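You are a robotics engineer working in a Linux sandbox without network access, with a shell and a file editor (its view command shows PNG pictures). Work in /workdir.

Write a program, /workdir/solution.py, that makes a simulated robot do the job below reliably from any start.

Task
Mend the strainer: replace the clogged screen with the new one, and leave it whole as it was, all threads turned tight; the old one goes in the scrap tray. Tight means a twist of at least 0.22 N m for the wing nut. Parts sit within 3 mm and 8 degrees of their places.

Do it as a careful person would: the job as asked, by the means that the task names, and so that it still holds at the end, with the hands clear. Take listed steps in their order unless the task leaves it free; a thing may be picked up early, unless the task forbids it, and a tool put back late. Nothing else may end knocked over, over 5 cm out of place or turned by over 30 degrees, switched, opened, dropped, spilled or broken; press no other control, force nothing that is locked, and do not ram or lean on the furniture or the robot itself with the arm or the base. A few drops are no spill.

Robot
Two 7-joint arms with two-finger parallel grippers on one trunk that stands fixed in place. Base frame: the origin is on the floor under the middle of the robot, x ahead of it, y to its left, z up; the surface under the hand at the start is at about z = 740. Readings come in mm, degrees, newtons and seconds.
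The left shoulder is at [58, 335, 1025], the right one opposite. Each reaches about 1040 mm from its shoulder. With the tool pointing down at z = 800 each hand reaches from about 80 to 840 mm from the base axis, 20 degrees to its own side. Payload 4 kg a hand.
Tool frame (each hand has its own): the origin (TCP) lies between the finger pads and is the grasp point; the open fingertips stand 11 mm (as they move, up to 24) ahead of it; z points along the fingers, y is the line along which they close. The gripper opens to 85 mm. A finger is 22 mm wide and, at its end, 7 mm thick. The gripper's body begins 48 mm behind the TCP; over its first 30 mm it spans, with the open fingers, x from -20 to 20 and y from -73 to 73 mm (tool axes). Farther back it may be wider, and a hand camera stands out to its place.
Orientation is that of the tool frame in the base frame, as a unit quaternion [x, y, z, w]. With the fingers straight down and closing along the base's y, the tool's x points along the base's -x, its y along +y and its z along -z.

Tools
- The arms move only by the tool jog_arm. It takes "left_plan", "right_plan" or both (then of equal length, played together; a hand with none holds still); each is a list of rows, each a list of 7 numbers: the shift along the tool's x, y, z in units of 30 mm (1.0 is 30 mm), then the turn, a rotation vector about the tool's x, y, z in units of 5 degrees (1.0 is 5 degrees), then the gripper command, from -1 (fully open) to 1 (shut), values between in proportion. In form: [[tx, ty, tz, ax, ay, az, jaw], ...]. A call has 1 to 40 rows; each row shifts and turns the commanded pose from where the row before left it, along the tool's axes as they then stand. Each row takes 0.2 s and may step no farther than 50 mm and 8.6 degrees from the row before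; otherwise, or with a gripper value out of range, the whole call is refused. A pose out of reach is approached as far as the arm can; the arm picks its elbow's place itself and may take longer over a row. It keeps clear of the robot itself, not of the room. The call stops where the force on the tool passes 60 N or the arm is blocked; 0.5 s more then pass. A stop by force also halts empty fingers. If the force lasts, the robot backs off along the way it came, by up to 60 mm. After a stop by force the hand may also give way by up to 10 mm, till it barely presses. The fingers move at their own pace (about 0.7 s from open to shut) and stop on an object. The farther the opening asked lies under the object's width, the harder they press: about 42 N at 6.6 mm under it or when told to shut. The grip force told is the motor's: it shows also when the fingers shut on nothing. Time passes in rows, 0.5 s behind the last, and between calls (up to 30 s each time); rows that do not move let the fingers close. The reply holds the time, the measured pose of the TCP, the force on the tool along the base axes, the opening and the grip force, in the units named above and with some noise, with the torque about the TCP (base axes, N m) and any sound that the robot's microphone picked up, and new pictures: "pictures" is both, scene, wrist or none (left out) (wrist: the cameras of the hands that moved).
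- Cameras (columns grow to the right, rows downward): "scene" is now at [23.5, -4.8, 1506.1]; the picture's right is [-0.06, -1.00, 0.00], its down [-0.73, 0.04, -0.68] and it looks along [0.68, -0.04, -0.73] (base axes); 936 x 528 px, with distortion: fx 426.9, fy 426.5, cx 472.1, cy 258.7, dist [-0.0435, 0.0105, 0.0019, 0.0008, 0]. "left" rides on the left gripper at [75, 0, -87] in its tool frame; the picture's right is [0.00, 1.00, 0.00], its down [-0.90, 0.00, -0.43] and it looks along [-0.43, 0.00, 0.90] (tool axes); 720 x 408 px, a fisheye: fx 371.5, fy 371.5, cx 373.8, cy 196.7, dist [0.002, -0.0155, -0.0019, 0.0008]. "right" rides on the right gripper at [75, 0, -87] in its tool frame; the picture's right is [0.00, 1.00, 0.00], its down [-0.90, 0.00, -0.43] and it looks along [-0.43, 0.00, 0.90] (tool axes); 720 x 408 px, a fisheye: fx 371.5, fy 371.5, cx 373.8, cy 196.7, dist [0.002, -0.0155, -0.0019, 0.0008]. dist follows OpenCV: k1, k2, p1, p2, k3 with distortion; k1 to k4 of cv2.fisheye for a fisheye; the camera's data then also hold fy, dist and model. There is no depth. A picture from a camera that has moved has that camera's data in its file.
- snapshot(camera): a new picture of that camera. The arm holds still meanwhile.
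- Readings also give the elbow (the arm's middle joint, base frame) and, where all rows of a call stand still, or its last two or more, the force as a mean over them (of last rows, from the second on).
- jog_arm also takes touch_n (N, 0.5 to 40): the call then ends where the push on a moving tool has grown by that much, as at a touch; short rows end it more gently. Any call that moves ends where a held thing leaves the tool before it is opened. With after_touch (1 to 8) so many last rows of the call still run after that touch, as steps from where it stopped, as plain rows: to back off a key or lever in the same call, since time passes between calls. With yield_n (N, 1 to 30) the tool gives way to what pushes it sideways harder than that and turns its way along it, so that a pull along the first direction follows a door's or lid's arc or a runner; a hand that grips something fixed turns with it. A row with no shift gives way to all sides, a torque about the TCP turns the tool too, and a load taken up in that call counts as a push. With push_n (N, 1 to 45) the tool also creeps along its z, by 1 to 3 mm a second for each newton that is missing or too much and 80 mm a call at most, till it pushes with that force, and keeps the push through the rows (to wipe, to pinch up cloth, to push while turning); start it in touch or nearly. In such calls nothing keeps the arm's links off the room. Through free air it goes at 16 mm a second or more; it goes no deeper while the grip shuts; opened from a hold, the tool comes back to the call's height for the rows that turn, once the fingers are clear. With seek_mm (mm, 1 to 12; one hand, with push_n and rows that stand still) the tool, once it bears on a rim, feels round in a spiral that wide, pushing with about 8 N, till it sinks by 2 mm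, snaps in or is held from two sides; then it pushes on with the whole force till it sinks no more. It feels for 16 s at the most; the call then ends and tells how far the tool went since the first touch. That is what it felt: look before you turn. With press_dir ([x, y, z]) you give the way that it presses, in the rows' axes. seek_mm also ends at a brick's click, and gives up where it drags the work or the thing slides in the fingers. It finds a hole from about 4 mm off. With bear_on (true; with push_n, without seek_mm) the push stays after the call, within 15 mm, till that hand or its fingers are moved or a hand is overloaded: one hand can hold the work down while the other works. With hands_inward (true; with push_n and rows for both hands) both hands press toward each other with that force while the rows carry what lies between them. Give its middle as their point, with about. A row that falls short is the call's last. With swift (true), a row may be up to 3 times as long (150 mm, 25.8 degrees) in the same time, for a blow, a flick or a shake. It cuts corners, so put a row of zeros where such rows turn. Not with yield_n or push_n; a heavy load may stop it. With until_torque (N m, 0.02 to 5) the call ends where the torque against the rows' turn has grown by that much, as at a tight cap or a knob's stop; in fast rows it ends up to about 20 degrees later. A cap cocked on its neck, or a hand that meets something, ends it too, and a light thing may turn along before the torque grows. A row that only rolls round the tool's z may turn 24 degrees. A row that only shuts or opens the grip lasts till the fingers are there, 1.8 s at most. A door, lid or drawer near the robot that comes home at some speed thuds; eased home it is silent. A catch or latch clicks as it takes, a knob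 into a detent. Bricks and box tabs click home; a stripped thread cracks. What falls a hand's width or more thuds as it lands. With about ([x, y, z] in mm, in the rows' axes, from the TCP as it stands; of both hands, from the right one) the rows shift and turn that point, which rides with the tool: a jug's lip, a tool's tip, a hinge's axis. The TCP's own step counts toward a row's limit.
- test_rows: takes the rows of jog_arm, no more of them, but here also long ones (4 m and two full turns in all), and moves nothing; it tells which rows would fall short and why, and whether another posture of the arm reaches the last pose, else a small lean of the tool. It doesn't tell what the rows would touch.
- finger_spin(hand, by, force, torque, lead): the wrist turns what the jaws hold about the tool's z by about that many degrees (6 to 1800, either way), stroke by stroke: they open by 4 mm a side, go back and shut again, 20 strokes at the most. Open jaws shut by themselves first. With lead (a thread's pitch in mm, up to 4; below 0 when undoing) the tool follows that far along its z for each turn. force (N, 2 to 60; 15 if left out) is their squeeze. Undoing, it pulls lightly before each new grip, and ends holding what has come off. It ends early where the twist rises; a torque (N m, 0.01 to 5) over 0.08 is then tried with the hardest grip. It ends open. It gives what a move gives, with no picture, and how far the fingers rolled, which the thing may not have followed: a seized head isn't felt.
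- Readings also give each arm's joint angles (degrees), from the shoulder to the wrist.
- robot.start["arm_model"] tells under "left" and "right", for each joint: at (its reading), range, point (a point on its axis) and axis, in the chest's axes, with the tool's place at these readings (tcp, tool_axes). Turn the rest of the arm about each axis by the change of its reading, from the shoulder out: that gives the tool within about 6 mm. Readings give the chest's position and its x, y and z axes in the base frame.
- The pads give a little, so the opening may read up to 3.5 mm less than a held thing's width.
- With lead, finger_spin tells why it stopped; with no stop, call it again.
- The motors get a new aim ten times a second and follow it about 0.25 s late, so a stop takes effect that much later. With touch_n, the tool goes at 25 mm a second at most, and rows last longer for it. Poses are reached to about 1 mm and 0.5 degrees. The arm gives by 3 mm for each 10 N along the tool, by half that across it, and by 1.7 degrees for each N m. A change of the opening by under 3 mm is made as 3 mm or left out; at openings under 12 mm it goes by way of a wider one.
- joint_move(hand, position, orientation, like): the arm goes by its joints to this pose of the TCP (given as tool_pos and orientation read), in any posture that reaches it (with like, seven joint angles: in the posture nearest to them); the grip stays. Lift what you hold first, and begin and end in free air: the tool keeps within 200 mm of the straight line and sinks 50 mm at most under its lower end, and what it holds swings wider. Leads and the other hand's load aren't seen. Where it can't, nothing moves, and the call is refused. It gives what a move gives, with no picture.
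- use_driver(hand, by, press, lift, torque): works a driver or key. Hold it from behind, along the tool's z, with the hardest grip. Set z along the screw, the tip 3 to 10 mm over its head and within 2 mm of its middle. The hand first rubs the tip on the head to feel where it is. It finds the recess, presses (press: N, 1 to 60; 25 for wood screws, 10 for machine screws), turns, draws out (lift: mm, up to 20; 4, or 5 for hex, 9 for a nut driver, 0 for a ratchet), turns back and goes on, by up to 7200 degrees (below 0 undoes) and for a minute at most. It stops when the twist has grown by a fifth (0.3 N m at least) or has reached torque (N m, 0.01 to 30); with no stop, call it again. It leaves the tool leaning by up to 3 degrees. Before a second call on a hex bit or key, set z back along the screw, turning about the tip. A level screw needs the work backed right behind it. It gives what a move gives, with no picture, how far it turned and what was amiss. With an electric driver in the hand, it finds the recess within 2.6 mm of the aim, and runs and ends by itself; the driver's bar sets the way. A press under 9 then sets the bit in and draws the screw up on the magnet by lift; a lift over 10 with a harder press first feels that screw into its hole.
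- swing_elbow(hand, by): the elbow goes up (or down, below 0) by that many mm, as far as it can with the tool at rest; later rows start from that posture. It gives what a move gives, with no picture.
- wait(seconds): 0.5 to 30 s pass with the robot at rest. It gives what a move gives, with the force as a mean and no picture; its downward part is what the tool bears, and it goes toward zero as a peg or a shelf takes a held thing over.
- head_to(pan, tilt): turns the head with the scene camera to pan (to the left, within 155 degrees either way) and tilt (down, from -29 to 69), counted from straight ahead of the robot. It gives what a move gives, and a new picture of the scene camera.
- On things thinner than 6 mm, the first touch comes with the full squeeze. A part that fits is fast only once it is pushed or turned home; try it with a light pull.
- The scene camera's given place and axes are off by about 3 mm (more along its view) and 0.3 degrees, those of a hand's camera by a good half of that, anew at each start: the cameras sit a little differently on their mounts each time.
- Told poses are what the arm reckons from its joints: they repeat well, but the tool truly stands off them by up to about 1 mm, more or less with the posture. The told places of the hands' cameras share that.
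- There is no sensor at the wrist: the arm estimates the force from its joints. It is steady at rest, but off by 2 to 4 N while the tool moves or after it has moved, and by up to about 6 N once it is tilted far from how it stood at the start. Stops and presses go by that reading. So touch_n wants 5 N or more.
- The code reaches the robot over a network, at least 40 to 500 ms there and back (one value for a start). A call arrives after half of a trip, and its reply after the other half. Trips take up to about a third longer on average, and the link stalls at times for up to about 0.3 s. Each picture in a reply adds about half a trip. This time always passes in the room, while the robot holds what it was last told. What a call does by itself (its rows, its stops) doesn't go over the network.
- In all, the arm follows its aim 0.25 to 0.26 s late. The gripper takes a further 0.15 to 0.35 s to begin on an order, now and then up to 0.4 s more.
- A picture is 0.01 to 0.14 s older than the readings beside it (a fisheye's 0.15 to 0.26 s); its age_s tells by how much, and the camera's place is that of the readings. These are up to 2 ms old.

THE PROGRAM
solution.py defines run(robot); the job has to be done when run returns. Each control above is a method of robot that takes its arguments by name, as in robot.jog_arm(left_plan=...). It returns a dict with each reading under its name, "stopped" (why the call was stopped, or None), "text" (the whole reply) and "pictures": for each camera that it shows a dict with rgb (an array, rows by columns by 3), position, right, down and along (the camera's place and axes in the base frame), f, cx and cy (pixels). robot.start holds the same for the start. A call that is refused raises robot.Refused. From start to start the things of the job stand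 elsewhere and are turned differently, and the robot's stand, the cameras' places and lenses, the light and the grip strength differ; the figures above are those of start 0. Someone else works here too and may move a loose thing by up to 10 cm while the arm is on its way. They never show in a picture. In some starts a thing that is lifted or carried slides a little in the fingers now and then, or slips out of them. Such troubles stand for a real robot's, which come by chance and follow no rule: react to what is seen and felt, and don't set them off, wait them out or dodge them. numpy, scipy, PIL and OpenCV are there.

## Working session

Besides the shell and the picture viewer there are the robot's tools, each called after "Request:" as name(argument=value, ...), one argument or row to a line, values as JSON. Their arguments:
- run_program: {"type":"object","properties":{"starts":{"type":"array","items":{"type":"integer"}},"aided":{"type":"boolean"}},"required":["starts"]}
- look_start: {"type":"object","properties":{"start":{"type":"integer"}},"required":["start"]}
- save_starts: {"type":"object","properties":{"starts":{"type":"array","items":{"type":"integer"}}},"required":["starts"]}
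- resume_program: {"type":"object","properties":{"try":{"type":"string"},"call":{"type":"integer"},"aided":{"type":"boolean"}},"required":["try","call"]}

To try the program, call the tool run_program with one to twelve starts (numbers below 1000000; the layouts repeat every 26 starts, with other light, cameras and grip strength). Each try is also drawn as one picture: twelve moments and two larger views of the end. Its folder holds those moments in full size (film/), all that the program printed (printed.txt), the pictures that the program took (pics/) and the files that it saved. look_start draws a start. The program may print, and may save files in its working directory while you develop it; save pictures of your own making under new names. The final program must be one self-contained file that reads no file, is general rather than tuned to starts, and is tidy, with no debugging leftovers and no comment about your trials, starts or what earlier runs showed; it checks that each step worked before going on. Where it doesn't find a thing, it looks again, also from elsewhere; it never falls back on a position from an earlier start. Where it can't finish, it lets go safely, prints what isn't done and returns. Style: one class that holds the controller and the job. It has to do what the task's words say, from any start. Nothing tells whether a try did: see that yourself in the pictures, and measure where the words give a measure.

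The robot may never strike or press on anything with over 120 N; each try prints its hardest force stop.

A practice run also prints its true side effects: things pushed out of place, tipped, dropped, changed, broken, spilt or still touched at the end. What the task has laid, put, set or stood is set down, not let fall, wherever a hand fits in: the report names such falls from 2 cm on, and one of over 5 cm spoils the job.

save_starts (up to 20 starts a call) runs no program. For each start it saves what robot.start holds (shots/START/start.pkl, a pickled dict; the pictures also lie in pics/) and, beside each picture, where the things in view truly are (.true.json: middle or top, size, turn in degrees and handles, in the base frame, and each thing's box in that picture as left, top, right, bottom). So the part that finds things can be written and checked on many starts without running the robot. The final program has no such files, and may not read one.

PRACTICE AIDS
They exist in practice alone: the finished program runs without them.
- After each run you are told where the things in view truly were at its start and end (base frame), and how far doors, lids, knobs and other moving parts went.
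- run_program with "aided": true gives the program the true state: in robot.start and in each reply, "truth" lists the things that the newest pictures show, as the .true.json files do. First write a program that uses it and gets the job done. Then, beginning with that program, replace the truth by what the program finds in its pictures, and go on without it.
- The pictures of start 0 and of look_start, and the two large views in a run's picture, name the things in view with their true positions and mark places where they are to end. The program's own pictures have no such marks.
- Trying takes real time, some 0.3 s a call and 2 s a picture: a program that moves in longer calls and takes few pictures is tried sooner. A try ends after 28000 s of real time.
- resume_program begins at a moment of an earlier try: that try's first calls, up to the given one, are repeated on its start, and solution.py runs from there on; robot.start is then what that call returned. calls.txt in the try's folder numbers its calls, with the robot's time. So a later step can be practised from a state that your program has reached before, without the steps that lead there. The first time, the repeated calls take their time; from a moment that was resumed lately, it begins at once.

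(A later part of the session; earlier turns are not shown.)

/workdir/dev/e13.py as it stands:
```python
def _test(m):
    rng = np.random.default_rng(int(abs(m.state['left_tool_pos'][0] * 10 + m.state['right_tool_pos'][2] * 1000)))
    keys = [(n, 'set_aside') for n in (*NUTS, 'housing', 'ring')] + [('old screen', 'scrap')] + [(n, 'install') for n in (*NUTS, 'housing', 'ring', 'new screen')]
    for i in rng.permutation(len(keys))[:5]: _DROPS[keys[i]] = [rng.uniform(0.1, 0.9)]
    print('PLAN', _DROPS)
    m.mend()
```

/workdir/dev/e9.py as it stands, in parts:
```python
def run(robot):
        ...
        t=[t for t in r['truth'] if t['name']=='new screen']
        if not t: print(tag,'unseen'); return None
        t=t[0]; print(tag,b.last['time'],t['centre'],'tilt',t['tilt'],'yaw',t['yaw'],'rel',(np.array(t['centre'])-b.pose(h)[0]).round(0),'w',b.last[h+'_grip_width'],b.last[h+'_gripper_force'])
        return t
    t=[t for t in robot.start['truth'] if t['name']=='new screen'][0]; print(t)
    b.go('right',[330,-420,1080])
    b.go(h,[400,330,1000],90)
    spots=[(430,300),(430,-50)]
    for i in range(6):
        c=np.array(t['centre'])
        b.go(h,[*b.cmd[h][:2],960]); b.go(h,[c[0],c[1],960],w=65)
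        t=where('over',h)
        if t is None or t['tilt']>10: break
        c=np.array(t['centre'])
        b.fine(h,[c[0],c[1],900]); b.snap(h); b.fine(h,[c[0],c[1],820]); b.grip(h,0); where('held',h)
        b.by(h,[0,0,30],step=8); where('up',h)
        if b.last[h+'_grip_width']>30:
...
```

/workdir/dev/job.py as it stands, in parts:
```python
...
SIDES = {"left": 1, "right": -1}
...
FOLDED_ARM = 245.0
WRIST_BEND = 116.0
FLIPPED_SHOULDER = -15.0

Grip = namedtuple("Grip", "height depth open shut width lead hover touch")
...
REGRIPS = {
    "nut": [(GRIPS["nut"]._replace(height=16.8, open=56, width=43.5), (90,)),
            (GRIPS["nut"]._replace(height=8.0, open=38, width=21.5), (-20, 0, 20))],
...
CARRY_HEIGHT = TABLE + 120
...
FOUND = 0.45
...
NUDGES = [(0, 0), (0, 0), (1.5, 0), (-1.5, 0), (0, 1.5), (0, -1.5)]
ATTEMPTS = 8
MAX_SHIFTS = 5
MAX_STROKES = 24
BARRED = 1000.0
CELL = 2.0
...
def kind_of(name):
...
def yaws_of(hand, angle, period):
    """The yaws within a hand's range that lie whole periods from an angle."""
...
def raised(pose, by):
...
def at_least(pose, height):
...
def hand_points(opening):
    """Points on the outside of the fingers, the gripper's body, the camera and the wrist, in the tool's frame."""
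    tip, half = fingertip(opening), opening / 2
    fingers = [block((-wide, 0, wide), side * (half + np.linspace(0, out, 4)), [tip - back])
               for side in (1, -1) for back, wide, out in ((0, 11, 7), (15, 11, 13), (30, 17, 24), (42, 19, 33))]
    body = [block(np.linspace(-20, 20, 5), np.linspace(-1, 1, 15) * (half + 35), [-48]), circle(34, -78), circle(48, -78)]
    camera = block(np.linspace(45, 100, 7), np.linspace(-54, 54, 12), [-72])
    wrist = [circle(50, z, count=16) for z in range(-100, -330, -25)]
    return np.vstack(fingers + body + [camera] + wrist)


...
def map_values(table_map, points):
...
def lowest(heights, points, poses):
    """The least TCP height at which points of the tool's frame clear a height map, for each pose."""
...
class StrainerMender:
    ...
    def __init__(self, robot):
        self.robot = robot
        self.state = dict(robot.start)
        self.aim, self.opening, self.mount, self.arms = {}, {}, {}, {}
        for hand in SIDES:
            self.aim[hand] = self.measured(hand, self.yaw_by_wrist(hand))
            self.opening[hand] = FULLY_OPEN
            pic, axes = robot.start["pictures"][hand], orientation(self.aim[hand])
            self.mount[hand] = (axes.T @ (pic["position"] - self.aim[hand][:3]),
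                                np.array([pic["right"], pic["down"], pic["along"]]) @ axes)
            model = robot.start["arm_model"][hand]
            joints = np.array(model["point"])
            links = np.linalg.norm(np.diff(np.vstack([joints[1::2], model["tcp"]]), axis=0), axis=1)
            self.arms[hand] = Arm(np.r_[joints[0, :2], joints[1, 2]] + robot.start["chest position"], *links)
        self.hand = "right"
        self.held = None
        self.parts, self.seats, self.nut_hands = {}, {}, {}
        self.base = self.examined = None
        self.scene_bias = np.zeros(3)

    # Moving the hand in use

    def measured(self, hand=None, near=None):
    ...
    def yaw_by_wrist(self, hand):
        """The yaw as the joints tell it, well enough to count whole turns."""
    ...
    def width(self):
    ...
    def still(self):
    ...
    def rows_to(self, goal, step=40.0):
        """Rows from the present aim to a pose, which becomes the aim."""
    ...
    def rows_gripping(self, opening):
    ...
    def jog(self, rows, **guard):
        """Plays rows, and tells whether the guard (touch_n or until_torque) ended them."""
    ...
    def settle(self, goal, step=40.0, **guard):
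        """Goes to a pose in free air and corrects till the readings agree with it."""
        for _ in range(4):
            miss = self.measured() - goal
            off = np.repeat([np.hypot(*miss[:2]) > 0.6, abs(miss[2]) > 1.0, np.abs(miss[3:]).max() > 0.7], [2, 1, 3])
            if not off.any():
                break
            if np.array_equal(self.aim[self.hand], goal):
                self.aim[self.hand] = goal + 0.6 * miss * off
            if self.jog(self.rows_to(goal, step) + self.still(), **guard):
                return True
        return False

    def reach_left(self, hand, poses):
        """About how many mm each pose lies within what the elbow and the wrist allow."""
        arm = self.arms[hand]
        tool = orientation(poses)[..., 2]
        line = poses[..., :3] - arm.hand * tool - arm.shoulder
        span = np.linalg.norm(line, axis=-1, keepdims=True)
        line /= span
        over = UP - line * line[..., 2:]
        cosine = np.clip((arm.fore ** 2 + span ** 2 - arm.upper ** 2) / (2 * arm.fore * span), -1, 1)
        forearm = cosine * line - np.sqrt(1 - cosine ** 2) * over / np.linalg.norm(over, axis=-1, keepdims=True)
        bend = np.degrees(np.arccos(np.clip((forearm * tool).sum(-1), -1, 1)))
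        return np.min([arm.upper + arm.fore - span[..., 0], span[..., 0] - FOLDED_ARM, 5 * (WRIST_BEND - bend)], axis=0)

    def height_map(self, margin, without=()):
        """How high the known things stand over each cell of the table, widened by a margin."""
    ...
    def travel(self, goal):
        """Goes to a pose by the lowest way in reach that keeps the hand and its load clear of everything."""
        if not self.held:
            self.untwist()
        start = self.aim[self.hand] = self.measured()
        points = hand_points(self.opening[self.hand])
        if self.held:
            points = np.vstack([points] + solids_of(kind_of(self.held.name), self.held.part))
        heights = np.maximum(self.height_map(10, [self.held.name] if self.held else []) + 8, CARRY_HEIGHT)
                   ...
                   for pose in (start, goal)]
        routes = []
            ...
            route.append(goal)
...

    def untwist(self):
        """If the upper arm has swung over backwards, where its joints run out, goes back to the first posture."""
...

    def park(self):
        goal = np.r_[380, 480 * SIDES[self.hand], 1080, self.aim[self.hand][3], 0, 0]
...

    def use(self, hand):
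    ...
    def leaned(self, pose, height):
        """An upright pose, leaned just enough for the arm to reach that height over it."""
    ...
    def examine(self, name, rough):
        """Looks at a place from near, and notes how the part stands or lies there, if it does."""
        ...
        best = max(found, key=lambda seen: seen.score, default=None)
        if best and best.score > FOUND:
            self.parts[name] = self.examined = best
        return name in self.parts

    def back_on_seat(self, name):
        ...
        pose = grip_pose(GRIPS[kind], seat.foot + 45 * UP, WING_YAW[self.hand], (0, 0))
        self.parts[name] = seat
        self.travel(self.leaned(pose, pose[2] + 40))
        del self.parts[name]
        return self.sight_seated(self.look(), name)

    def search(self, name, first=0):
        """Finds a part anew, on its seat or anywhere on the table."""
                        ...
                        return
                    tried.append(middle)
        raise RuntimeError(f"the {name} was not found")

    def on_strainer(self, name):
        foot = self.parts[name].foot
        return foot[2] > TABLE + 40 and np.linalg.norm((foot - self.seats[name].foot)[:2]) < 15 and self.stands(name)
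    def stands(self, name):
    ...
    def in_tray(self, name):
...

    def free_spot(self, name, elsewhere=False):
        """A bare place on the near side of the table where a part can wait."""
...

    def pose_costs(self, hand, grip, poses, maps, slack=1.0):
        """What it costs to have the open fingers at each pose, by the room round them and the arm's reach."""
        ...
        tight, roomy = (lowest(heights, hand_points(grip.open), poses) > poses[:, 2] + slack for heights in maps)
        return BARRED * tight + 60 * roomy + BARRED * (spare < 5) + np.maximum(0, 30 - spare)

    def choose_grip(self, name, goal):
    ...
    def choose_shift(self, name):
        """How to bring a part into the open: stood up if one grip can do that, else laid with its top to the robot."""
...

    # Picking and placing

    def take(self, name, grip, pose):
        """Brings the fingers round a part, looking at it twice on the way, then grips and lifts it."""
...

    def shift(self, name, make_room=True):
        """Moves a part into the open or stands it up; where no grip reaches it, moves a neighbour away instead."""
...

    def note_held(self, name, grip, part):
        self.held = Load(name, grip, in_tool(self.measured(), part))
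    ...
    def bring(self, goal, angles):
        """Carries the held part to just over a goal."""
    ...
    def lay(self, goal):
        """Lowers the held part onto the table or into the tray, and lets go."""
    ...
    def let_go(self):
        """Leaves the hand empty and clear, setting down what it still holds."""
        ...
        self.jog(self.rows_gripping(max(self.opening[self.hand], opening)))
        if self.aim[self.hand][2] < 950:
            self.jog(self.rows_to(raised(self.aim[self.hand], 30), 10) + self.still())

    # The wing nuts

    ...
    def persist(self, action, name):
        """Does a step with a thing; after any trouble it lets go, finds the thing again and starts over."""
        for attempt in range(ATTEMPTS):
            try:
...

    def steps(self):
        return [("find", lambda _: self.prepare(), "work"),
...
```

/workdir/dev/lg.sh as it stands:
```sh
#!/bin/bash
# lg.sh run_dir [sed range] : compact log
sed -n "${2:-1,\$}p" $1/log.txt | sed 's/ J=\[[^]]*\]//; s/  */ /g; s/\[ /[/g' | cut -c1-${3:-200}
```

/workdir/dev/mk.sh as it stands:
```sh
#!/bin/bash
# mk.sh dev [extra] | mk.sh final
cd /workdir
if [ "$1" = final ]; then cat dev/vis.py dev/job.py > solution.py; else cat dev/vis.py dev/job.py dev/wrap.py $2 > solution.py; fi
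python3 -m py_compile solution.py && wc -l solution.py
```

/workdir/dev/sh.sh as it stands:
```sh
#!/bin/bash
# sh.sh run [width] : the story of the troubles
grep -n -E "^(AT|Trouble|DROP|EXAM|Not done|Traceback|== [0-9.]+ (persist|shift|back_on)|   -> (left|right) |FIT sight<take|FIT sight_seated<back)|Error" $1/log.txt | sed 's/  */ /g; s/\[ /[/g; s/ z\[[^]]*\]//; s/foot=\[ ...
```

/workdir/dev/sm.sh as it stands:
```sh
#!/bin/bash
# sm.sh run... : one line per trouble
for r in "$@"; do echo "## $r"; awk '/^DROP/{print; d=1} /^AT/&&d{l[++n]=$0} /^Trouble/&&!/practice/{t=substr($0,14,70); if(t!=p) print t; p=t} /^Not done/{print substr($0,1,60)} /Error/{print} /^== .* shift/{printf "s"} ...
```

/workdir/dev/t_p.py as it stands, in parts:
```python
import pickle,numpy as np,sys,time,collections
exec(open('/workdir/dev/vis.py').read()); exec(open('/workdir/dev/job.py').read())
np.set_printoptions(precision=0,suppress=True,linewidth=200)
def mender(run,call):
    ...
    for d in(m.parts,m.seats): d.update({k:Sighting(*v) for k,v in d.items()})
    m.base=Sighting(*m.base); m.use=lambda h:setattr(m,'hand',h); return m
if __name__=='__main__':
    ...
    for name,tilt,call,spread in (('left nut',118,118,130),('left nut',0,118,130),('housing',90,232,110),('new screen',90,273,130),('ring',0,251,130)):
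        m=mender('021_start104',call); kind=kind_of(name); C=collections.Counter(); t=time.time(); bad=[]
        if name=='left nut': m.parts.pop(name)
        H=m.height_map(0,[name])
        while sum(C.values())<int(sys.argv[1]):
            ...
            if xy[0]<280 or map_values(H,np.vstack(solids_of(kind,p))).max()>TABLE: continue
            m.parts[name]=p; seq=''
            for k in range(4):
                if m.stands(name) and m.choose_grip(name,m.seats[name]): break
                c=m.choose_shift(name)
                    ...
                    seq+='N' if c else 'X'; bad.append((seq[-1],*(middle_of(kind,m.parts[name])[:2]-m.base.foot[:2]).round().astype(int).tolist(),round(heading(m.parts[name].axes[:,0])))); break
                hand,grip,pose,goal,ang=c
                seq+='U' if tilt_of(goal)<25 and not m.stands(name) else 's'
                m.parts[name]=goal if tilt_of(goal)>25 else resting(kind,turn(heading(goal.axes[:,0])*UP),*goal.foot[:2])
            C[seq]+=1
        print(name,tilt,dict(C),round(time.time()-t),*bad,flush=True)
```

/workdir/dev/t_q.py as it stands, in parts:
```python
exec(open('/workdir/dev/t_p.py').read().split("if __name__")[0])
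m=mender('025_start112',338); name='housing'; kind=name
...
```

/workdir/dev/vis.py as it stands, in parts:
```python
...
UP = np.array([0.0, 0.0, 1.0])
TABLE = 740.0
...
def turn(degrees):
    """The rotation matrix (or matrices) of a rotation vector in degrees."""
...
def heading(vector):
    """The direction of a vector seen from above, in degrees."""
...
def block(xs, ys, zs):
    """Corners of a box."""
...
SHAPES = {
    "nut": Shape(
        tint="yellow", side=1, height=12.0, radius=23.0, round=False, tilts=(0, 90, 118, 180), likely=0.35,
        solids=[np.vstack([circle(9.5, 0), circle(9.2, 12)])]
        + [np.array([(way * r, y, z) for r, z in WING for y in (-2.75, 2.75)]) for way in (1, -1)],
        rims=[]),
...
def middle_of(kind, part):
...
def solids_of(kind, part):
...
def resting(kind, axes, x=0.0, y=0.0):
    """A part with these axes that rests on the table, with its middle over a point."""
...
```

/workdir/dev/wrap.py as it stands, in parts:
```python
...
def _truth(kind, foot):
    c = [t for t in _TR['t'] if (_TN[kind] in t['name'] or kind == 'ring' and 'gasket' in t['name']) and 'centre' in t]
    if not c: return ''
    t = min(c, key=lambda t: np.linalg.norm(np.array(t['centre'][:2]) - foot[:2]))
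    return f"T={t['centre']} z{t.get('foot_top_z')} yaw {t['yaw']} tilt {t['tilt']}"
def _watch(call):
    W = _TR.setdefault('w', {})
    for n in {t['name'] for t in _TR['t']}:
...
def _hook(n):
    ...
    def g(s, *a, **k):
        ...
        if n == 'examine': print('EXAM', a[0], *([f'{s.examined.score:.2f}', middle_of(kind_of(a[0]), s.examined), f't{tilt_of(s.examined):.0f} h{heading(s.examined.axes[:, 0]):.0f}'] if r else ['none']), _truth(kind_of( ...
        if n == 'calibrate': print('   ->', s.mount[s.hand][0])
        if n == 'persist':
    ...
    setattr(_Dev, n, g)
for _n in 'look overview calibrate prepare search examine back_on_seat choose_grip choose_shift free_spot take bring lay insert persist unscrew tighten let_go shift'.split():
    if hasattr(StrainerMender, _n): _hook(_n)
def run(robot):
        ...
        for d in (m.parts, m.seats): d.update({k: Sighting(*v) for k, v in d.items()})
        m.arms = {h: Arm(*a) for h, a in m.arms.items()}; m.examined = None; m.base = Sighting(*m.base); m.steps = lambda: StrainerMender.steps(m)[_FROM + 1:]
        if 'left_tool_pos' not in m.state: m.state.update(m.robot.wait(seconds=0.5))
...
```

```bash
cd /workdir && dev/sh.sh runs/028_start126 150 | awk '/DROP .*new screen/{f=1} f' | head -18; n=$(grep -n "new screen: the fingers did not" runs/028_start126/log.txt | head -1 | cut -d: -f1); dev/lg.sh runs/028_start126 $((n-6)),$n 250 | grep "#"; n=$(grep -n "new screen was not found" runs/028_start126/log.txt | head -1 | cut -d: -f1); dev/lg.sh runs/028_start126 $((n-130)),$n 150 | grep "^SCAN\|^EXAM" | cut -c1-110 | head -14; python3 dev/mont.py v/a.png 2 0.8 $(ls runs/028_start126/pics/*scene.png | tail -1) $(ls runs/028_start129/pics/*scene.png | tail -1) $(ls runs/028_start131/pics/*scene.png | tail -1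) $(ls runs/028_start125/pics/*scene.png | tail -1)
```

```text
387:DROP ('new screen', 'install') 5 13
390:Trouble with the new screen: practice drop.
395:== 652.8 back_on_seat new screen
398:AT #295 new screen [845, 9, 760] yaw -102 tilt 90
399:FIT sight_seated<back_on_seat pic60 new screen 0.03 d=[1.7 -0. 13.2] hd=90.1 tilt=0 mid=[631.7 -10.1 859.7] T=[845, 9, 760] yaw -102 tilt 90
412:EXAM new screen none T=[845, 9, 760] yaw -102 tilt 90
424:EXAM new screen none T=[845, 9, 760] yaw -102 tilt 90
439:EXAM new screen none T=[845, 9, 760] yaw -102 tilt 90
450:EXAM new screen none T=[845, 9, 760] yaw -102 tilt 90
464:EXAM new screen 0.53 [845.4 8.3 759.4] t90 h-102 T=[845, 9, 760] yaw -102 tilt 90
465:== 828 shift new screen
471: -> left 38.5 [829.8 11.6 767. -11.9 30. 0. ] [490. -310.1 740. ] 0 [78.1 -60. 0. ]
479:Trouble with the new screen: the fingers did not get round it.
496:EXAM new screen none T=[845, 9, 760] yaw -102 tilt 90
508:EXAM new screen none T=[845, 9, 760] yaw -102 tilt 90
522:EXAM new screen none T=[845, 9, 760] yaw -102 tilt 90
533:EXAM new screen none T=[845, 9, 760] yaw -102 tilt 90
548:EXAM new screen none T=[845, 9, 760] yaw -102 tilt 90
 #331 837.9 take<g l1 [804.3 63.7 905.2 135.1 -29.8 -0. ] d=[-0.4 0.5 -0.1 0.1] F=[-0.5, -2.3, -0.6] Tz=0.14 w=52.4 g=0.0 
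 #332 846.8 travel<take l40 [829.4 12.2 924.7 -11.5 30. -0.2] d=[-0.4 0.6 -0.3 0.4] F=[-1.6, -1.9, -0.6] Tz=0.09 w=52.4 g=0.0 
 #333 847.9 take<g l2 [829.7 12.1 925.4 -11.5 30. -0.2] d=[-0.1 0.5 0.4 0.4] F=[-1.7, -1.8, -0.8] Tz=0.08 w=52.4 g=0.0 
 #334 852.8 settle<take l33 [830.3 10.7 835.5 -11.5 30.3 -0.3] d=[0.5 -0.9 68.5 0.4] F=[-1.1, -1.3, -0.8] Tz=-0.09 w=52.4 g=0.1 
SCAN pic 111 new screen 0.37*0.99@[717 -298 759]t90h-180 0.32*1.00@[717 -311 759]t90h-1 0.30*0.99@[692 -331 75
EXAM new screen none T=[845.0, 9.0, 759.0] z[739.0, 780.0] yaw -102.0 tilt 90
SCAN pic 112 new screen 0.48*0.87@[722 -250 759]t90h3 0.40*0.94@[640 -248 759]t90h-1 0.39*0.95@[643 -310 759]t
SCAN pic 114 new screen 0.42*1.00@[681 -275 784]t0h0 0.38*0.98@[720 -245 759]t90h1 0.35*0.93@[692 -212 759]t90
SCAN pic 114 new screen 0.35*0.99@[716 -302 759]t90h0 0.36*0.98@[716 -240 759]t90h1 0.34*1.00@[715 -224 759]t9
EXAM new screen none T=[845.0, 9.0, 759.0] z[739.0, 780.0] yaw -102.0 tilt 90
SCAN pic 116 new screen 0.33*0.89@[689 -233 759]t90h-92 0.38*0.77@[696 -212 759]t90h90 0.31*0.91@[697 -233 759
SCAN pic 116 new screen 0.41*1.00@[681 -268 784]t0h0 0.31*0.98@[667 -207 759]t90h91 0.30*0.97@[643 -239 759]t9
EXAM new screen none T=[845.0, 9.0, 759.0] z[739.0, 780.0] yaw -102.0 tilt 90
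SCAN pic 117 new screen 0.40*0.91@[683 -274 784]t0h0 0.39*0.88@[690 -214 759]t90h-95 0.35*0.93@[641 -240 759]t
SCAN pic 119 new screen 0.40*0.88@[683 -273 784]t0h0 0.38*0.82@[687 -214 759]t90h-89 0.32*0.90@[640 -240 759]t
SCAN pic 119 new screen 0.43*0.98@[718 -256 759]t90h1 0.42*0.99@[717 -235 759]t90h-179 0.37*0.98@[689 -217 759
EXAM new screen none T=[845.0, 9.0, 759.0] z[739.0, 780.0] yaw -102.0 tilt 90
SCAN pic 121 new screen 0.37*0.79@[696 -211 759]t90h90 0.31*0.91@[696 -234 759]t90h86 0.31*0.89@[689 -233 759]
```

View /workdir/v/a.png

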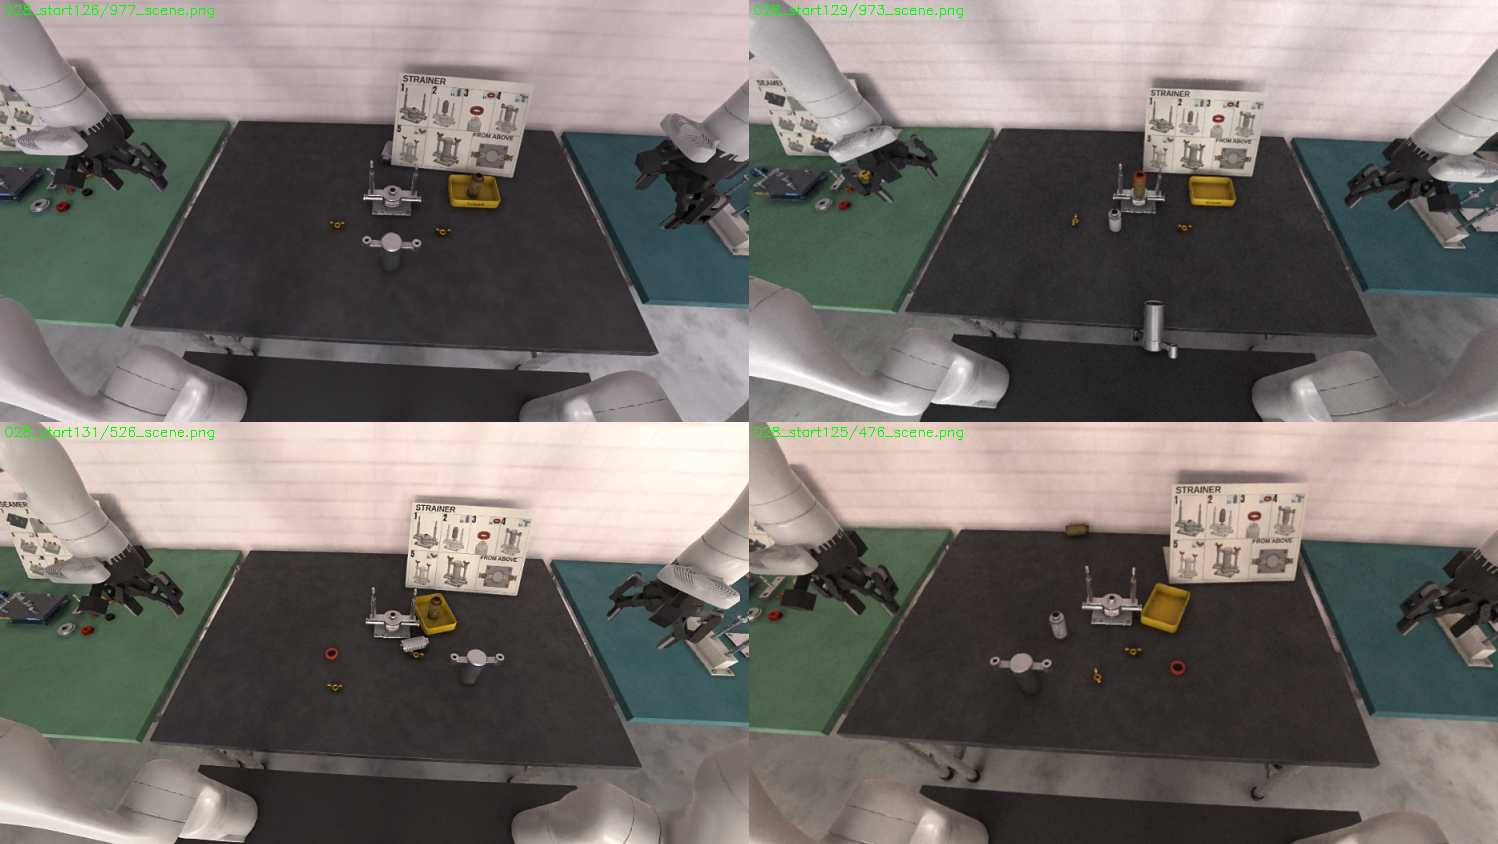

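```bash
cd /workdir && for n in $(grep -n "^Trouble with the right nut: \(stopped\|the fingers\)" runs/028_start124/log.txt | cut -d: -f1); do dev/lg.sh runs/028_start124 $((n-22)),$((n-1)) 190 | grep -E "^(EXAM| -> (left|right)| #.*(take<g|lift|bring|lower|settle<<))" | tail -6 | sed 's/Tz=[^ ]* //; s/ z\[[^]]*\]//'; echo; done; grep -h "^EXAM .* nut [0-9]" runs/028_start1*/log.txt | sed 's/ z\[[^]]*\]//; s/\.0\b//g; s/  */ /g' | awk 'NR%3==0' | head -14
```

```text
EXAM right nut 0.67 [542.9 47.3 749.3] t92 h-161 T=[541.0, 53.0, 749.0] yaw 20.0 tilt 90
 -> left 43.5 [540.4 54.8 765.7 109.4 10. 0. ] [415.9 7.7 749.5] 92 [169.4 10. 0. ]
 #200 434.7 take<g l1 [474.4 -19.3 843.7 44.9 45. 0.1] d=[0.2 0.7 0.1 -0.1] F=[1.1, 1.8, -1.5] w=56.0 g=0.0 
 #202 439.8 take<g l2 [539.7 54.7 896.2 109.5 9.9 -0.1] d=[-0.7 -0.1 0.4 0.1] F=[0.5, 0.3, -1.8] w=56.0 g=0.0 
 #205 448.4 take<g l2 [540.4 54.5 766.7 109.4 9.8 -0.1] d=[0. -0.3 1. -0. ] F=[1.3, -0.8, 0.3] w=6.1 g=25.3 ['stopped in row 2 (left hand): the held thing left the tool; the command

EXAM right nut 0.71 [459.2 47.6 749.3] t91 h111 T=[467.0, 50.0, 749.0] yaw -68.0 tilt 90
 -> left 43.5 [474.7 53.7 766. 201.4 30. 0. ] [449.9 58.8 740.2] 1 [201.4 -60. 0. ]
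 #604 1455.2 take<g l1 [521.2 47.4 863.1 -0.4 -30.1 -0.2] d=[-0.4 -0.4 0.2 -0.4] F=[-2.5, 0.1, -3.4] w=56.3 g=0.0 ['stops so far: 1']
 #606 1464.4 take<g l2 [475. 53.5 895.3 201.4 30.1 -0. ] d=[0.3 -0.2 -0.5 -0. ] F=[-1.4, -1.0, -3.0] w=56.3 g=0.1 ['stops so far: 1']

EXAM right nut 0.72 [459.3 47.3 749.4] t92 h112 T=[467.0, 50.0, 749.0] yaw -68.0 tilt 90
 -> left 43.5 [474.7 53.5 766. 201.7 30. 0. ] [439.8 48.7 740.4] 2 [201.7 -60. 0. ]
 #617 1507.5 take<g l1 [523.7 47.4 866.9 -0.1 -30.1 -0.3] d=[0.1 -0.5 0.4 -0.1] F=[-1.0, 0.8, -4.1] w=56.3 g=0.0 ['stops so far: 1']
 #619 1516.8 take<g l2 [474.8 53.5 895.5 201.5 29.7 0. ] d=[0.1 -0. -0.3 -0.2] F=[-0.8, -1.5, -2.4] w=56.3 g=0.1 ['stops so far: 1']

EXAM right nut 0.72 [459.2 47.4 749.4] t92 h112 T=[467.0, 50.0, 749.0] yaw -68.0 tilt 90
 -> left 43.5 [474.8 53.8 765.9 201.8 20. 0. ] [439.9 47.6 742. ] 12 [261.8 -60. 0. ]
 #630 1558.3 take<g l1 [523.4 47. 867.2 -0.2 -29.8 -0.1] d=[0.2 -0.9 0.7 -0.2] F=[-1.2, -2.6, -3.5] w=56.3 g=0.1 ['stops so far: 1']
 #632 1567.0 take<g l2 [474.9 54.7 896.1 201.8 20.1 -0.2] d=[0.1 0.9 0.3 0. ] F=[-1.9, -1.2, -2.7] w=56.3 g=0.0 ['stops so far: 1']
 #635 1576.2 take<g l2 [474.5 54.2 766.6 201.8 20.1 -0.2] d=[-0.3 0.4 0.7 0. ] F=[-0.9, 0.7, -1.0] w=43.5 g=41.7 ['stops so far: 1']
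 #636 1577.8 lift<take l4 [474.5 54.3 782.6 201.7 20. -0.1] d=[-0.3 0.5 0.7 -0.1] F=[-3.1, -1.4, -3.6] w=32.0 g=0.0 ['stops so far: 1', 'stopped in row 4 (left hand): the held thing l

EXAM right nut 0.76 [511.3 -5.7 746. ] t0 h147 T=[512, -5, 752] yaw -33 tilt 0
EXAM right nut 0.72 [459.3 47.3 749.4] t92 h112 T=[467, 50, 749] yaw -68 tilt 90
EXAM right nut 0.77 [458.7 65.3 746. ] t0 h13 T=[461, 66, 752] yaw 14 tilt 0
EXAM left nut 0.72 [439.7 406. 746. ] t0 h31 T=[442, 406, 752] yaw 31 tilt 0
EXAM right nut 0.63 [620.9 60.3 749.4] t91 h24 T=[622, 55, 749] yaw -156 tilt 90
EXAM right nut 0.64 [620.6 60.4 749.5] t90 h23 T=[622, 55, 749] yaw -156 tilt 90
EXAM left nut 0.67 [530. 199. 749.5] t90 h-80 T=[525, 198, 749] yaw -81 tilt 90
EXAM right nut 0.67 [506.7 -95. 749.7] t87 h-123 T=[502, -91, 749] yaw -123 tilt 90
EXAM left nut 0.69 [479.6 58.1 746. ] t0 h89 T=[480, 59, 752] yaw -91 tilt 0
```

```bash
cd /workdir && grep -E "^  #(607|608|609|620|621|633|634|203|204) " runs/028_start124/log.txt | sed 's/  */ /g; s/Tz=[^ ]* //' | cut -c1-300; awk '/^  #609 /{exit} /^AT/{a[$3 $4]=$0} END{for(k in a) print a[k]}' runs/028_start124/log.txt; grep "^AT.*wing" runs/028_start124/log.txt | awk -F'#' '$2+0>190 && $2+0<640' | cut -c1-70 | tail -12
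```

```text
 #203 446.0 settle<take l28 [539.4 55.1 767.1 109.5 10. -0.1] d=[-1. 0.3 1.4 0.1] F=[-1.5, 0.4, -3.5] w=56.0 g=0.0 J=[45, 56, 24, 73, -15, 61, 49] 
 #204 447.0 settle<take l2 [540.6 55. 766.3 109.5 9.9 -0.1] d=[0.2 0.2 0.6 0.1] F=[-0.3, 0.3, -3.9] w=56.0 g=0.0 J=[45, 56, 24, 73, -15, 61, 49] 
 #607 1467.1 settle<take l27 [475.6 53. 858.4 201.6 29.4 0.2] d=[ 0.9 -0.7 92.4 0.2] F=[-2.9, 0.0, -0.8] w=56.3 g=0.1 J=[15, 52, -13, 69, -10, 80, -43] ['stops so far: 1']
 #608 1467.9 let_go<g l1 [475.5 53.2 858.5 201.6 29.5 0. ] d=[-0.1 0.2 0.1 0. ] F=[-3.9, -2.3, -0.5] w=56.3 g=0.0 J=[15, 52, -13, 68, -10, 80, -43] ['stops so far: 1']
 #609 1469.3 let_go<g l4 [475.7 54.1 888.1 201.6 29.9 -0. ] d=[ 0.1 1.1 -0.3 0. ] F=[-1.8, -3.3, -3.8] w=56.3 g=0.1 J=[14, 50, -13, 66, -11, 84, -43] ['stops so far: 1']
 #620 1519.5 settle<take l27 [475.6 53.4 856. 201.5 28.7 0.2] d=[ 0.9 -0.1 90. -0.1] F=[-2.1, -0.3, -3.0] w=56.3 g=0.1 J=[17, 51, -9, 69, -13, 79, -41] ['stops so far: 1']
 #621 1520.3 let_go<g l1 [475.2 53.2 856.6 201.7 29.1 -0. ] d=[-0.4 -0.2 0.6 0.1] F=[-2.5, -0.4, -1.5] w=56.3 g=0.0 J=[17, 51, -9, 69, -13, 80, -41] ['stops so far: 1']
 #633 1573.0 settle<take l27 [474.2 54.2 766.2 201.8 20.1 -0.2] d=[-0.6 0.4 0.3 0. ] F=[-0.4, 0.2, -4.0] w=56.3 g=0.1 J=[23, 53, -2, 80, -14, 61, -38] ['stops so far: 1']
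 #634 1574.0 settle<take l2 [474.4 54.2 766.5 201.8 20.1 -0.2] d=[-0.4 0.4 0.6 0. ] F=[-0.3, 0.2, -3.8] w=56.3 g=0.1 J=[23, 53, -2, 80, -14, 61, -38] ['stops so far: 1']
AT #372 scrap tray [604.0, -69.0, 757.0] yaw -38.0 tilt 0
AT #601 wing nut [630.0, 152.0, 914.0] yaw 72.0 tilt 0
AT #437 strainer housing [630.0, 89.0, 847.0] yaw 90.0 tilt 0
AT #338 new screen [631.0, 90.0, 835.0] yaw 143.0 tilt 0
AT #358 screen gasket [631.0, 90.0, 871.0] yaw -91.0 tilt 0
AT #372 clogged screen [601.0, -66.0, 787.0] yaw -97.0 tilt 0
AT #8 leaflet [821.0, -289.0, 873.0] yaw -87.0 tilt 0
AT #192 wing nut [541.0, 53.0, 749.0] yaw 20.0 tilt 90
AT #209 wing nut [545.0, 32.0, 752.0] yaw -79.0 tilt 0
AT #372 wing nut [512.0, -5.0, 752.0] yaw -33.0 tilt 0
AT #374 wing nut [531.0, 248.0, 752.0] yaw -90.0 tilt 0
AT #449 wing nut [629.0, 151.0, 945.0] yaw 90.0 tilt 0
AT #456 wing nut [630.0, 152.0, 922.0] yaw 90.0 tilt 0
AT #456 wing nut [512.0, -5.0, 752.0] yaw -33.0 tilt 0
AT #580 wing nut [440.0, 39.0, 752.0] yaw -38.0 tilt 0
AT #598 wing nut [467.0, 50.0, 749.0] yaw -68.0 tilt 90
AT #601 wing nut [630.0, 152.0, 914.0] yaw 72.0 tilt 0
```

```bash
cd /workdir && python3 - <<'E'
s=open('dev/job.py').read()
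def rep(a,b,n=1):
    global s
    assert s.count(a)>=1,a
    s=s.replace(a,b)
def between(a,b): return s[s.index(a):s.index(b)]
rep('''_replace(height=16.8, open=56, width=43.5)''','''_replace(height=16.8, depth=9.0, open=56, width=43.5)''')
rep('''np.linspace(-54, 54, 12), [-72])''','''np.linspace(-54, 54, 12), (-72, -112))''')
rep("FLIPPED_SHOULDER = -15.0\n","TRUNK_ROOM = 215.0\n")
rep('''        """About how many mm each pose lies within what the elbow and the wrist allow."""
        arm = self.arms[hand]
        tool = orientation(poses)[..., 2]
        line = poses[..., :3] - arm.hand * tool - arm.shoulder
''','''        """About how many mm each pose lies within what the elbow, the wrist and the trunk allow."""
        arm = self.arms[hand]
        tool = orientation(poses)[..., 2]
        wrist = poses[..., :3] - arm.hand * tool
        line = wrist - arm.shoulder
''')
rep('''        return np.min([arm.upper + arm.fore - span[..., 0], span[..., 0] - FOLDED_ARM, 5 * (WRIST_BEND - bend)], axis=0)''',
'''        return np.min([arm.upper + arm.fore - span[..., 0], span[..., 0] - FOLDED_ARM, 5 * (WRIST_BEND - bend),
                       wrist[..., 0] - TRUNK_ROOM], axis=0)''')
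rep('''        if not self.held:
            self.untwist()
        start = self.aim[self.hand] = self.measured()
        points = hand_points(self.opening[self.hand])
''','''        joints = self.state[f"{self.hand}_joint angles"]
        if not self.held and (joints[1] < -15 or joints[5] < 0):
            self.restore_posture()
        start = self.aim[self.hand] = self.measured()
        points = hand_points(self.width())
''')
rep(between("    def untwist(self):","    def park(self):"),'''    def restore_posture(self):
        """Takes the arm up and back to its first posture: a shoulder or wrist that has swung over runs out of range."""
        hand, start = self.hand, self.robot.start
        with contextlib.suppress(RuntimeError):
            self.jog(self.rows_to(at_least(self.measured(), 1080)))
        if self.measured()[2] > 1000:
            with contextlib.suppress(self.robot.Refused):
                self.state.update(self.robot.joint_move(hand=hand, position=start[f"{hand}_tool_pos"],
                                                        orientation=start[f"{hand}_orientation"],
                                                        like=start[f"{hand}_joint angles"]))
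                self.aim[hand] = self.measured(near=self.yaw_by_wrist(hand))

''')
rep(between("    def free_spot(self","    def pose_costs("),'''    def room(self, without):
        """How far each cell of the table is from the nearest known thing."""
        return CELL * cv2.distanceTransform((self.height_map(0, without) == TABLE).astype(np.uint8), cv2.DIST_L2, 5)

    def free_spot(self, name, elsewhere=False):
        """A bare place on the near side of the table, well away from its edge, where a part can wait."""
        kind, source = kind_of(name), self.parts[name]
        spots = block(np.arange(400, 560, 10), self.base.foot[1] + np.arange(-320, 321, 10), [TABLE])
        wanted = max(SHAPES[kind].radius, 0 if self.stands(name) else SHAPES[kind].height / 2) + 85
        cost = (5 * np.maximum(0, wanted - map_values(self.room([] if elsewhere else [name]), spots))
                + np.linalg.norm(spots - source.foot, axis=1) + np.maximum(0, 500 - spots[:, 0])
                + 5 * np.maximum(0, np.abs(spots[:, 1]) - 400))
        return resting(kind, source.axes, *spots[np.argmin(cost), :2])

''')
rep('''        return BARRED * tight + 60 * roomy + BARRED * (spare < 5) + np.maximum(0, 30 - spare)
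''','''        return BARRED * tight + 60 * roomy + BARRED * (spare < 5) + np.maximum(0, 30 - spare) + self.whims(len(poses))

    def whims(self, count):
        """Random costs that grow with the troubles in a step, so that a way that failed is not chosen for ever."""
        return self.dice.uniform(0, 15 * max(0, self.attempt - 1), count)
''')
rep("        self.scene_bias = np.zeros(3)\n","        self.scene_bias = np.zeros(3)\n        self.attempt, self.dice = 0, np.random.default_rng(0)\n")
rep('''    # Picking and placing
''','''    def choose_push(self, name):
        """The hand, and the pose and stroke with which its shut fingers best push a part into the open."""
        kind, part = kind_of(name), self.parts[name]
        middle, corners, points = middle_of(kind, part), np.vstack(solids_of(kind, part)), hand_points(0)
        everything, others, bare_others = self.height_map(2), self.height_map(3, [name]), self.height_map(0, [name])
        room, tip_limit = self.room([name]), TABLE + max(5.0, 0.55 * min(corners[:, 2].max() - TABLE, 40))
        choices = []
        for hand, angle in itertools.product(SIDES, range(0, 360, 15)):
            way = np.r_[turn(angle * UP)[:, 0], 0, 0, 0]
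            slides = way * np.linspace(10, PUSH_LENGTH, 6)[:, None, None]
            if (map_values(bare_others, corners + slides[..., :3]) > corners[:, 2] + 3).any():
                continue
            backs, yaws, pitches = block(range(20, 90, 6), yaws_of(hand, angle, 90), (-30, -15, 0, 15, 30)).T
            poses = np.column_stack([middle - backs[:, None] * way[:3], yaws, pitches, 0 * yaws])
            poses[:, 2] = 2 + np.max([lowest(everything, points, poses)]
                                     + [lowest(others, points, poses + slide) for slide in slides], 0)
            tips = poses[:, 2] + (points @ orientation(poses)[:, 2].T).min(0)
            spare = np.min([self.reach_left(hand, raised(poses + slide, up)) for slide in slides[::5] for up in (0, 130)], 0)
            end = middle + PUSH_LENGTH * way[:3]
            costs = (BARRED * ((tips > tip_limit) | (spare < 5)) + backs + 0.3 * np.abs(pitches) + 0.02 * np.abs(yaws)
                     - min(map_values(room, end), 80) + 0.3 * abs(end[0] - 490) + self.whims(len(poses)))
            choices.append((costs.min(), hand, poses[np.argmin(costs)], PUSH_LENGTH * way))
        cost, *choice = min(choices, key=lambda entry: entry[0], default=[BARRED])
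        return choice if cost < BARRED - 100 else None

    # Picking and placing
''')
rep(between("    def shift(self, name, make_room","    def note_held("),'''    def shift(self, name):
        """Stands a part up or brings it into the open: by a grip if one reaches it, else by a push."""
        if self.parts[name] is not self.examined and not self.examine(name, self.parts[name]):
            raise RuntimeError("it is not where it was")
        choice = self.choose_shift(name)
        if choice:
            hand, grip, pose, goal, angles = choice
            self.use(hand)
            self.take(name, grip, pose)
            self.bring(goal, angles)
            self.lay(goal)
        else:
            self.push(name)
        if not self.examine(name, self.parts[name]):
            raise RuntimeError("it is not seen where it was put")

    def push(self, name):
        choice = self.choose_push(name)
        if not choice:
            raise RuntimeError("the fingers cannot get at it")
        hand, pose, stroke = choice
        self.use(hand)
        self.jog(self.rows_gripping(0))
        self.travel(at_least(pose, CARRY_HEIGHT + 30))
        if self.settle(pose, 5, touch_n=8):
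            raise RuntimeError("the fingers did not get behind it")
        self.jog(self.rows_to(pose + stroke, 5) + self.still(), touch_n=12)
        done = self.measured()[:2] - pose[:2]
        self.parts[name] = self.parts[name]._replace(foot=self.parts[name].foot + np.r_[0.9 * done, 0])
        self.jog(self.rows_to(self.aim[hand] - 0.1 * stroke) + self.rows_to(raised(self.aim[hand], 60), 10))

''')
rep("MAX_SHIFTS = 5\n","MAX_SHIFTS = 6\nPUSH_LENGTH = 70.0\n")
rep('''        if best and best.score > FOUND:
            self.parts[name] = self.examined = best
''','''        if best and best.score > FOUND:
            self.parts[name] = self.examined = best
            self.restore_posture()
''')
rep('''        if self.aim[self.hand][2] < 950:
            self.jog(self.rows_to(raised(self.aim[self.hand], 30), 10) + self.still())
''','''        if self.aim[self.hand][2] < 950:
            with contextlib.suppress(RuntimeError):
                self.jog(self.rows_to(raised(self.aim[self.hand], 30), 10) + self.still())
''')
rep('''                        return
                    tried.append(middle)
        raise RuntimeError(f"the {name} was not found")
''','''                        return
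                    tried.append(middle)
        self.attempt += 2
        raise RuntimeError("it was not found")
''')
rep(between("        for attempt in range(ATTEMPTS):","    def steps(self):"),'''        self.attempt = 0
        while self.attempt < ATTEMPTS:
            try:
                if self.attempt:
                    self.let_go()
                    if name in self.seats:
                        self.search(name, self.attempt // 3)
                action(name)
                return True
            except (RuntimeError, self.robot.Refused) as trouble:
                print(f"Trouble with the {name}: {trouble}.")
                self.attempt += 1
        return False

''')
rep("ATTEMPTS = 8","ATTEMPTS = 10")
rep('''        self.parts[name] = seat
        self.travel(self.leaned(pose, pose[2] + 40))''','''        self.parts[name] = seat
        self.restore_posture()
        self.travel(self.leaned(pose, pose[2] + 40))''')
open('dev/job.py','w').write(s)
s=open('dev/wrap.py').read()
s=s.replace("let_go shift'.split()","let_go shift push choose_push'.split()").replace("        if n == 'calibrate':","        if n == 'choose_push' and r: print('   -> push', *r)\n        if n == 'calibrate':").replace("m.examined = None;","m.examined = None; m.attempt, m.dice = 0, np.random.default_rng(0);")
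open('dev/wrap.py','w').write(s)
s=open('dev/t_p.py').read()
s=s.replace("m.use=lambda","m.attempt,m.dice=0,np.random.default_rng(0); m.use=lambda")
old=s[s.index("                if not c:"):s.index("                hand,grip,pose,goal,ang=c")]
s=s.replace(old,'''                if not c:
                    c=m.choose_push(name)
                    if c: seq+='P'; m.parts[name]=m.parts[name]._replace(foot=m.parts[name].foot+0.9*c[2][:3]); continue
                    seq+='X'; bad.append((*(middle_of(kind,m.parts[name])[:2]-m.base.foot[:2]).round().astype(int).tolist(),round(heading(m.parts[name].axes[:,0])))); break
''').replace("range(4)","range(6)")
open('dev/t_p.py','w').write(s)
E
sed -i 's/-> (left|right) /-> (left|right|push) /' dev/sh.sh; sed -i 's|/JOINT_MOVE/{printf "J"}|/^== .* push/{printf "P"}|' dev/sm.sh; python3 dev/t_p.py 40
```

```text
left nut 118 {'U': 18, 'Us': 1, 'sU': 10, 'X': 2, 'PsU': 4, 'sUs': 1, 'PU': 3, 'PUssss': 1} 28 (-120, 23, -112) (-69, -37, -61)
left nut 0 {'': 21, 'Ps': 2, 's': 14, 'P': 2, 'PPPPPP': 1} 18
housing 90 {'U': 25, 'X': 7, 'PU': 2, 'sU': 5, 'PsU': 1} 24 (-47, -114, 28) (-27, 94, -81) (-120, -12, -139) (-91, -17, -23) (-109, -27, -103) (-125, -10, -173) (-107, 4, -103)
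new screen 90 {'U': 25, 'sU': 10, 'PU': 4, 'X': 1} 30 (53, 76, -143)
ring 0 {'s': 10, '': 25, 'X': 4, 'P': 1} 11 (-38, -80, 118) (-46, 85, 168) (-130, 210, -49) (-52, 78, 23)
```

```bash
cd /workdir && python3 - <<'E'
s=open('dev/t_p.py').read()
s=s.replace("m.parts[name]=p; seq=''","m.parts[name]=p; seq=''; tr=[]").replace("                if m.stands(name) and","                tr.append((*(middle_of(kind,m.parts[name])[:2]).round().astype(int).tolist(),round(heading(m.parts[name].axes[:,0]))))\n                if m.stands(name) and").replace("            C[seq]+=1","            C[seq]+=1\n            if len(seq)>4: print(seq,tr,{k:v.foot.round().tolist() for k,v in m.parts.items() if k in('tray','new screen','right nut')},m.base.foot)")
s=s.replace("        m=mender('021_start104',call); kind","        if len(sys.argv)>2 and name not in sys.argv[2]: continue\n        m=mender('021_start104',call); kind")
open('dev/t_p.py','w').write(s)
E
python3 dev/t_p.py 40 "left nut"
```

```text
PUssss [(615, -21, 6), (584, -75, 6), (550, -199, 6), (550, -200, 6), (550, -200, 6), (550, -200, 6)] {'right nut': [680.0, -23.0, 902.0], 'tray': [730.0, -221.0, 740.0], 'new screen': [574.0, 32.0, 740.0]} [680.  40. 740.]
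left nut 118 {'U': 18, 'Us': 1, 'sU': 10, 'X': 2, 'PsU': 4, 'sUs': 1, 'PU': 3, 'PUssss': 1} 29 (-120, 23, -112) (-69, -37, -61)
PPPPPP [(613, 4, -127), (613, 67, -127), (613, 4, -127), (613, 67, -127), (613, 4, -127), (613, 67, -127)] {'right nut': [680.0, -23.0, 902.0], 'tray': [730.0, -221.0, 740.0], 'new screen': [574.0, 32.0, 740.0]} [680.  40. 740.]
left nut 0 {'': 21, 'Ps': 2, 's': 14, 'P': 2, 'PPPPPP': 1} 17
```

```bash
cd /workdir && python3 - <<'E'
s=open('dev/job.py').read()
def rep(a,b,n=1):
    global s
    assert s.count(a)>=1,a
    s=s.replace(a,b)
rep('''                + 5 * np.maximum(0, np.abs(spots[:, 1]) - 400))
''','''                + 5 * np.maximum(0, np.abs(spots[:, 1]) - 400))
        if kind == "nut":
            cost += 5 * np.maximum(0, -SIDES[self.nut_hands[name]] * spots[:, 1] - 60)
''')
rep('''    def choose_push(self, name):''','''    def blocker(self, name):
        """A loose neighbour that keeps the fingers off a part and can itself be moved, if there is one."""
        for other, part in list(self.parts.items()):
            near = np.linalg.norm(part.foot - self.parts[name].foot) < 200
            if near and other not in (name, "tray") and not self.on_strainer(other) and not self.in_tray(other):
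                del self.parts[other]
                reached = self.choose_shift(name)
                self.parts[other] = part
                if reached and self.choose_shift(other):
                    return other
        return None

    def choose_push(self, name):''')
rep('''        """Stands a part up or brings it into the open: by a grip if one reaches it, else by a push."""
''','''        """Stands a part up or brings it into the open. Where no grip reaches it, clears the way or pushes it."""
        self.in_work = name
''')
rep('''        else:
            self.push(name)
''','''        elif other := self.blocker(name):
            self.shift(other)
            self.in_work = name
        else:
            self.push(name)
''')
rep('''        self.attempt = 0
        while''','''        self.attempt, self.in_work = 0, name
        while''')
rep('''                    if name in self.seats:
                        self.search(name, self.attempt // 3)
''','''                    for lost in filter(self.seats.get, dict.fromkeys([self.in_work, name])):
                        self.search(lost, self.attempt // 3)
''')
rep("self.base = self.examined = None","self.base = self.examined = self.in_work = None")
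rep('''        for hand, angle in itertools.product(SIDES, range(0, 360, 15)):
            way = np.r_[turn(angle * UP)[:, 0], 0, 0, 0]
            slides = way * np.linspace(10, PUSH_LENGTH, 6)[:, None, None]''','''        for hand, angle, length in itertools.product(SIDES, range(0, 360, 15), (40, 75)):
            way = np.r_[turn(angle * UP)[:, 0], 0, 0, 0]
            slides = way * np.linspace(10, length, 6)[:, None, None]''')
rep("end = middle + PUSH_LENGTH * way[:3]","end = middle + length * way[:3]")
rep("poses[np.argmin(costs)], PUSH_LENGTH * way))","poses[np.argmin(costs)], length * way))")
rep("- min(map_values(room, end), 80) + 0.3","- min(map_values(room, end), 80) - 0.3 * length + 0.3")
rep("PUSH_LENGTH = 70.0\n","")
rep("return choice if cost < BARRED - 100 else None","return choice if cost < BARRED / 2 else None")
open('dev/job.py','w').write(s)
s=open('dev/t_p.py').read()
s=s.replace('''                    c=m.choose_push(name)
''','''                    o=m.blocker(name)
                    if o: seq+='N'; m.parts[o]=m.choose_shift(o)[3]; continue
                    c=m.choose_push(name)
''').replace("            m.parts[name]=p; seq","            m.parts=dict(P0); m.parts[name]=p; seq").replace("        H=m.height_map","        P0=dict(m.parts); H=m.height_map")
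open('dev/t_p.py','w').write(s)
E
python3 dev/t_p.py 40 | cut -c1-250
```

```text
left nut 118 {'U': 19, 'sU': 11, 'NU': 3, 'PsU': 2, 'NsU': 3, 'PU': 2} 31
left nut 0 {'': 21, 'Ps': 2, 's': 14, 'Ns': 2, 'P': 1} 22
housing 90 {'U': 25, 'X': 3, 'NU': 2, 'PsU': 1, 'sU': 5, 'PU': 2, 'PNU': 1, 'PPU': 1} 44 (-47, -114, 28) (-27, 94, -81) (-91, -17, -23)
new screen 90 {'U': 25, 'sU': 10, 'PPsU': 1, 'NU': 2, 'PU': 2} 45
ring 0 {'s': 10, '': 25, 'X': 1, 'Ns': 2, 'P': 1, 'N': 1} 12 (-38, -80, 118)
```

```bash
cd /workdir && sed -i 's/\[:5\]/[:3]/' dev/e13.py && dev/mk.sh dev dev/e13.py; python3 -m pyflakes solution.py 2>/dev/null | head
```

```text
1484 solution.py
```

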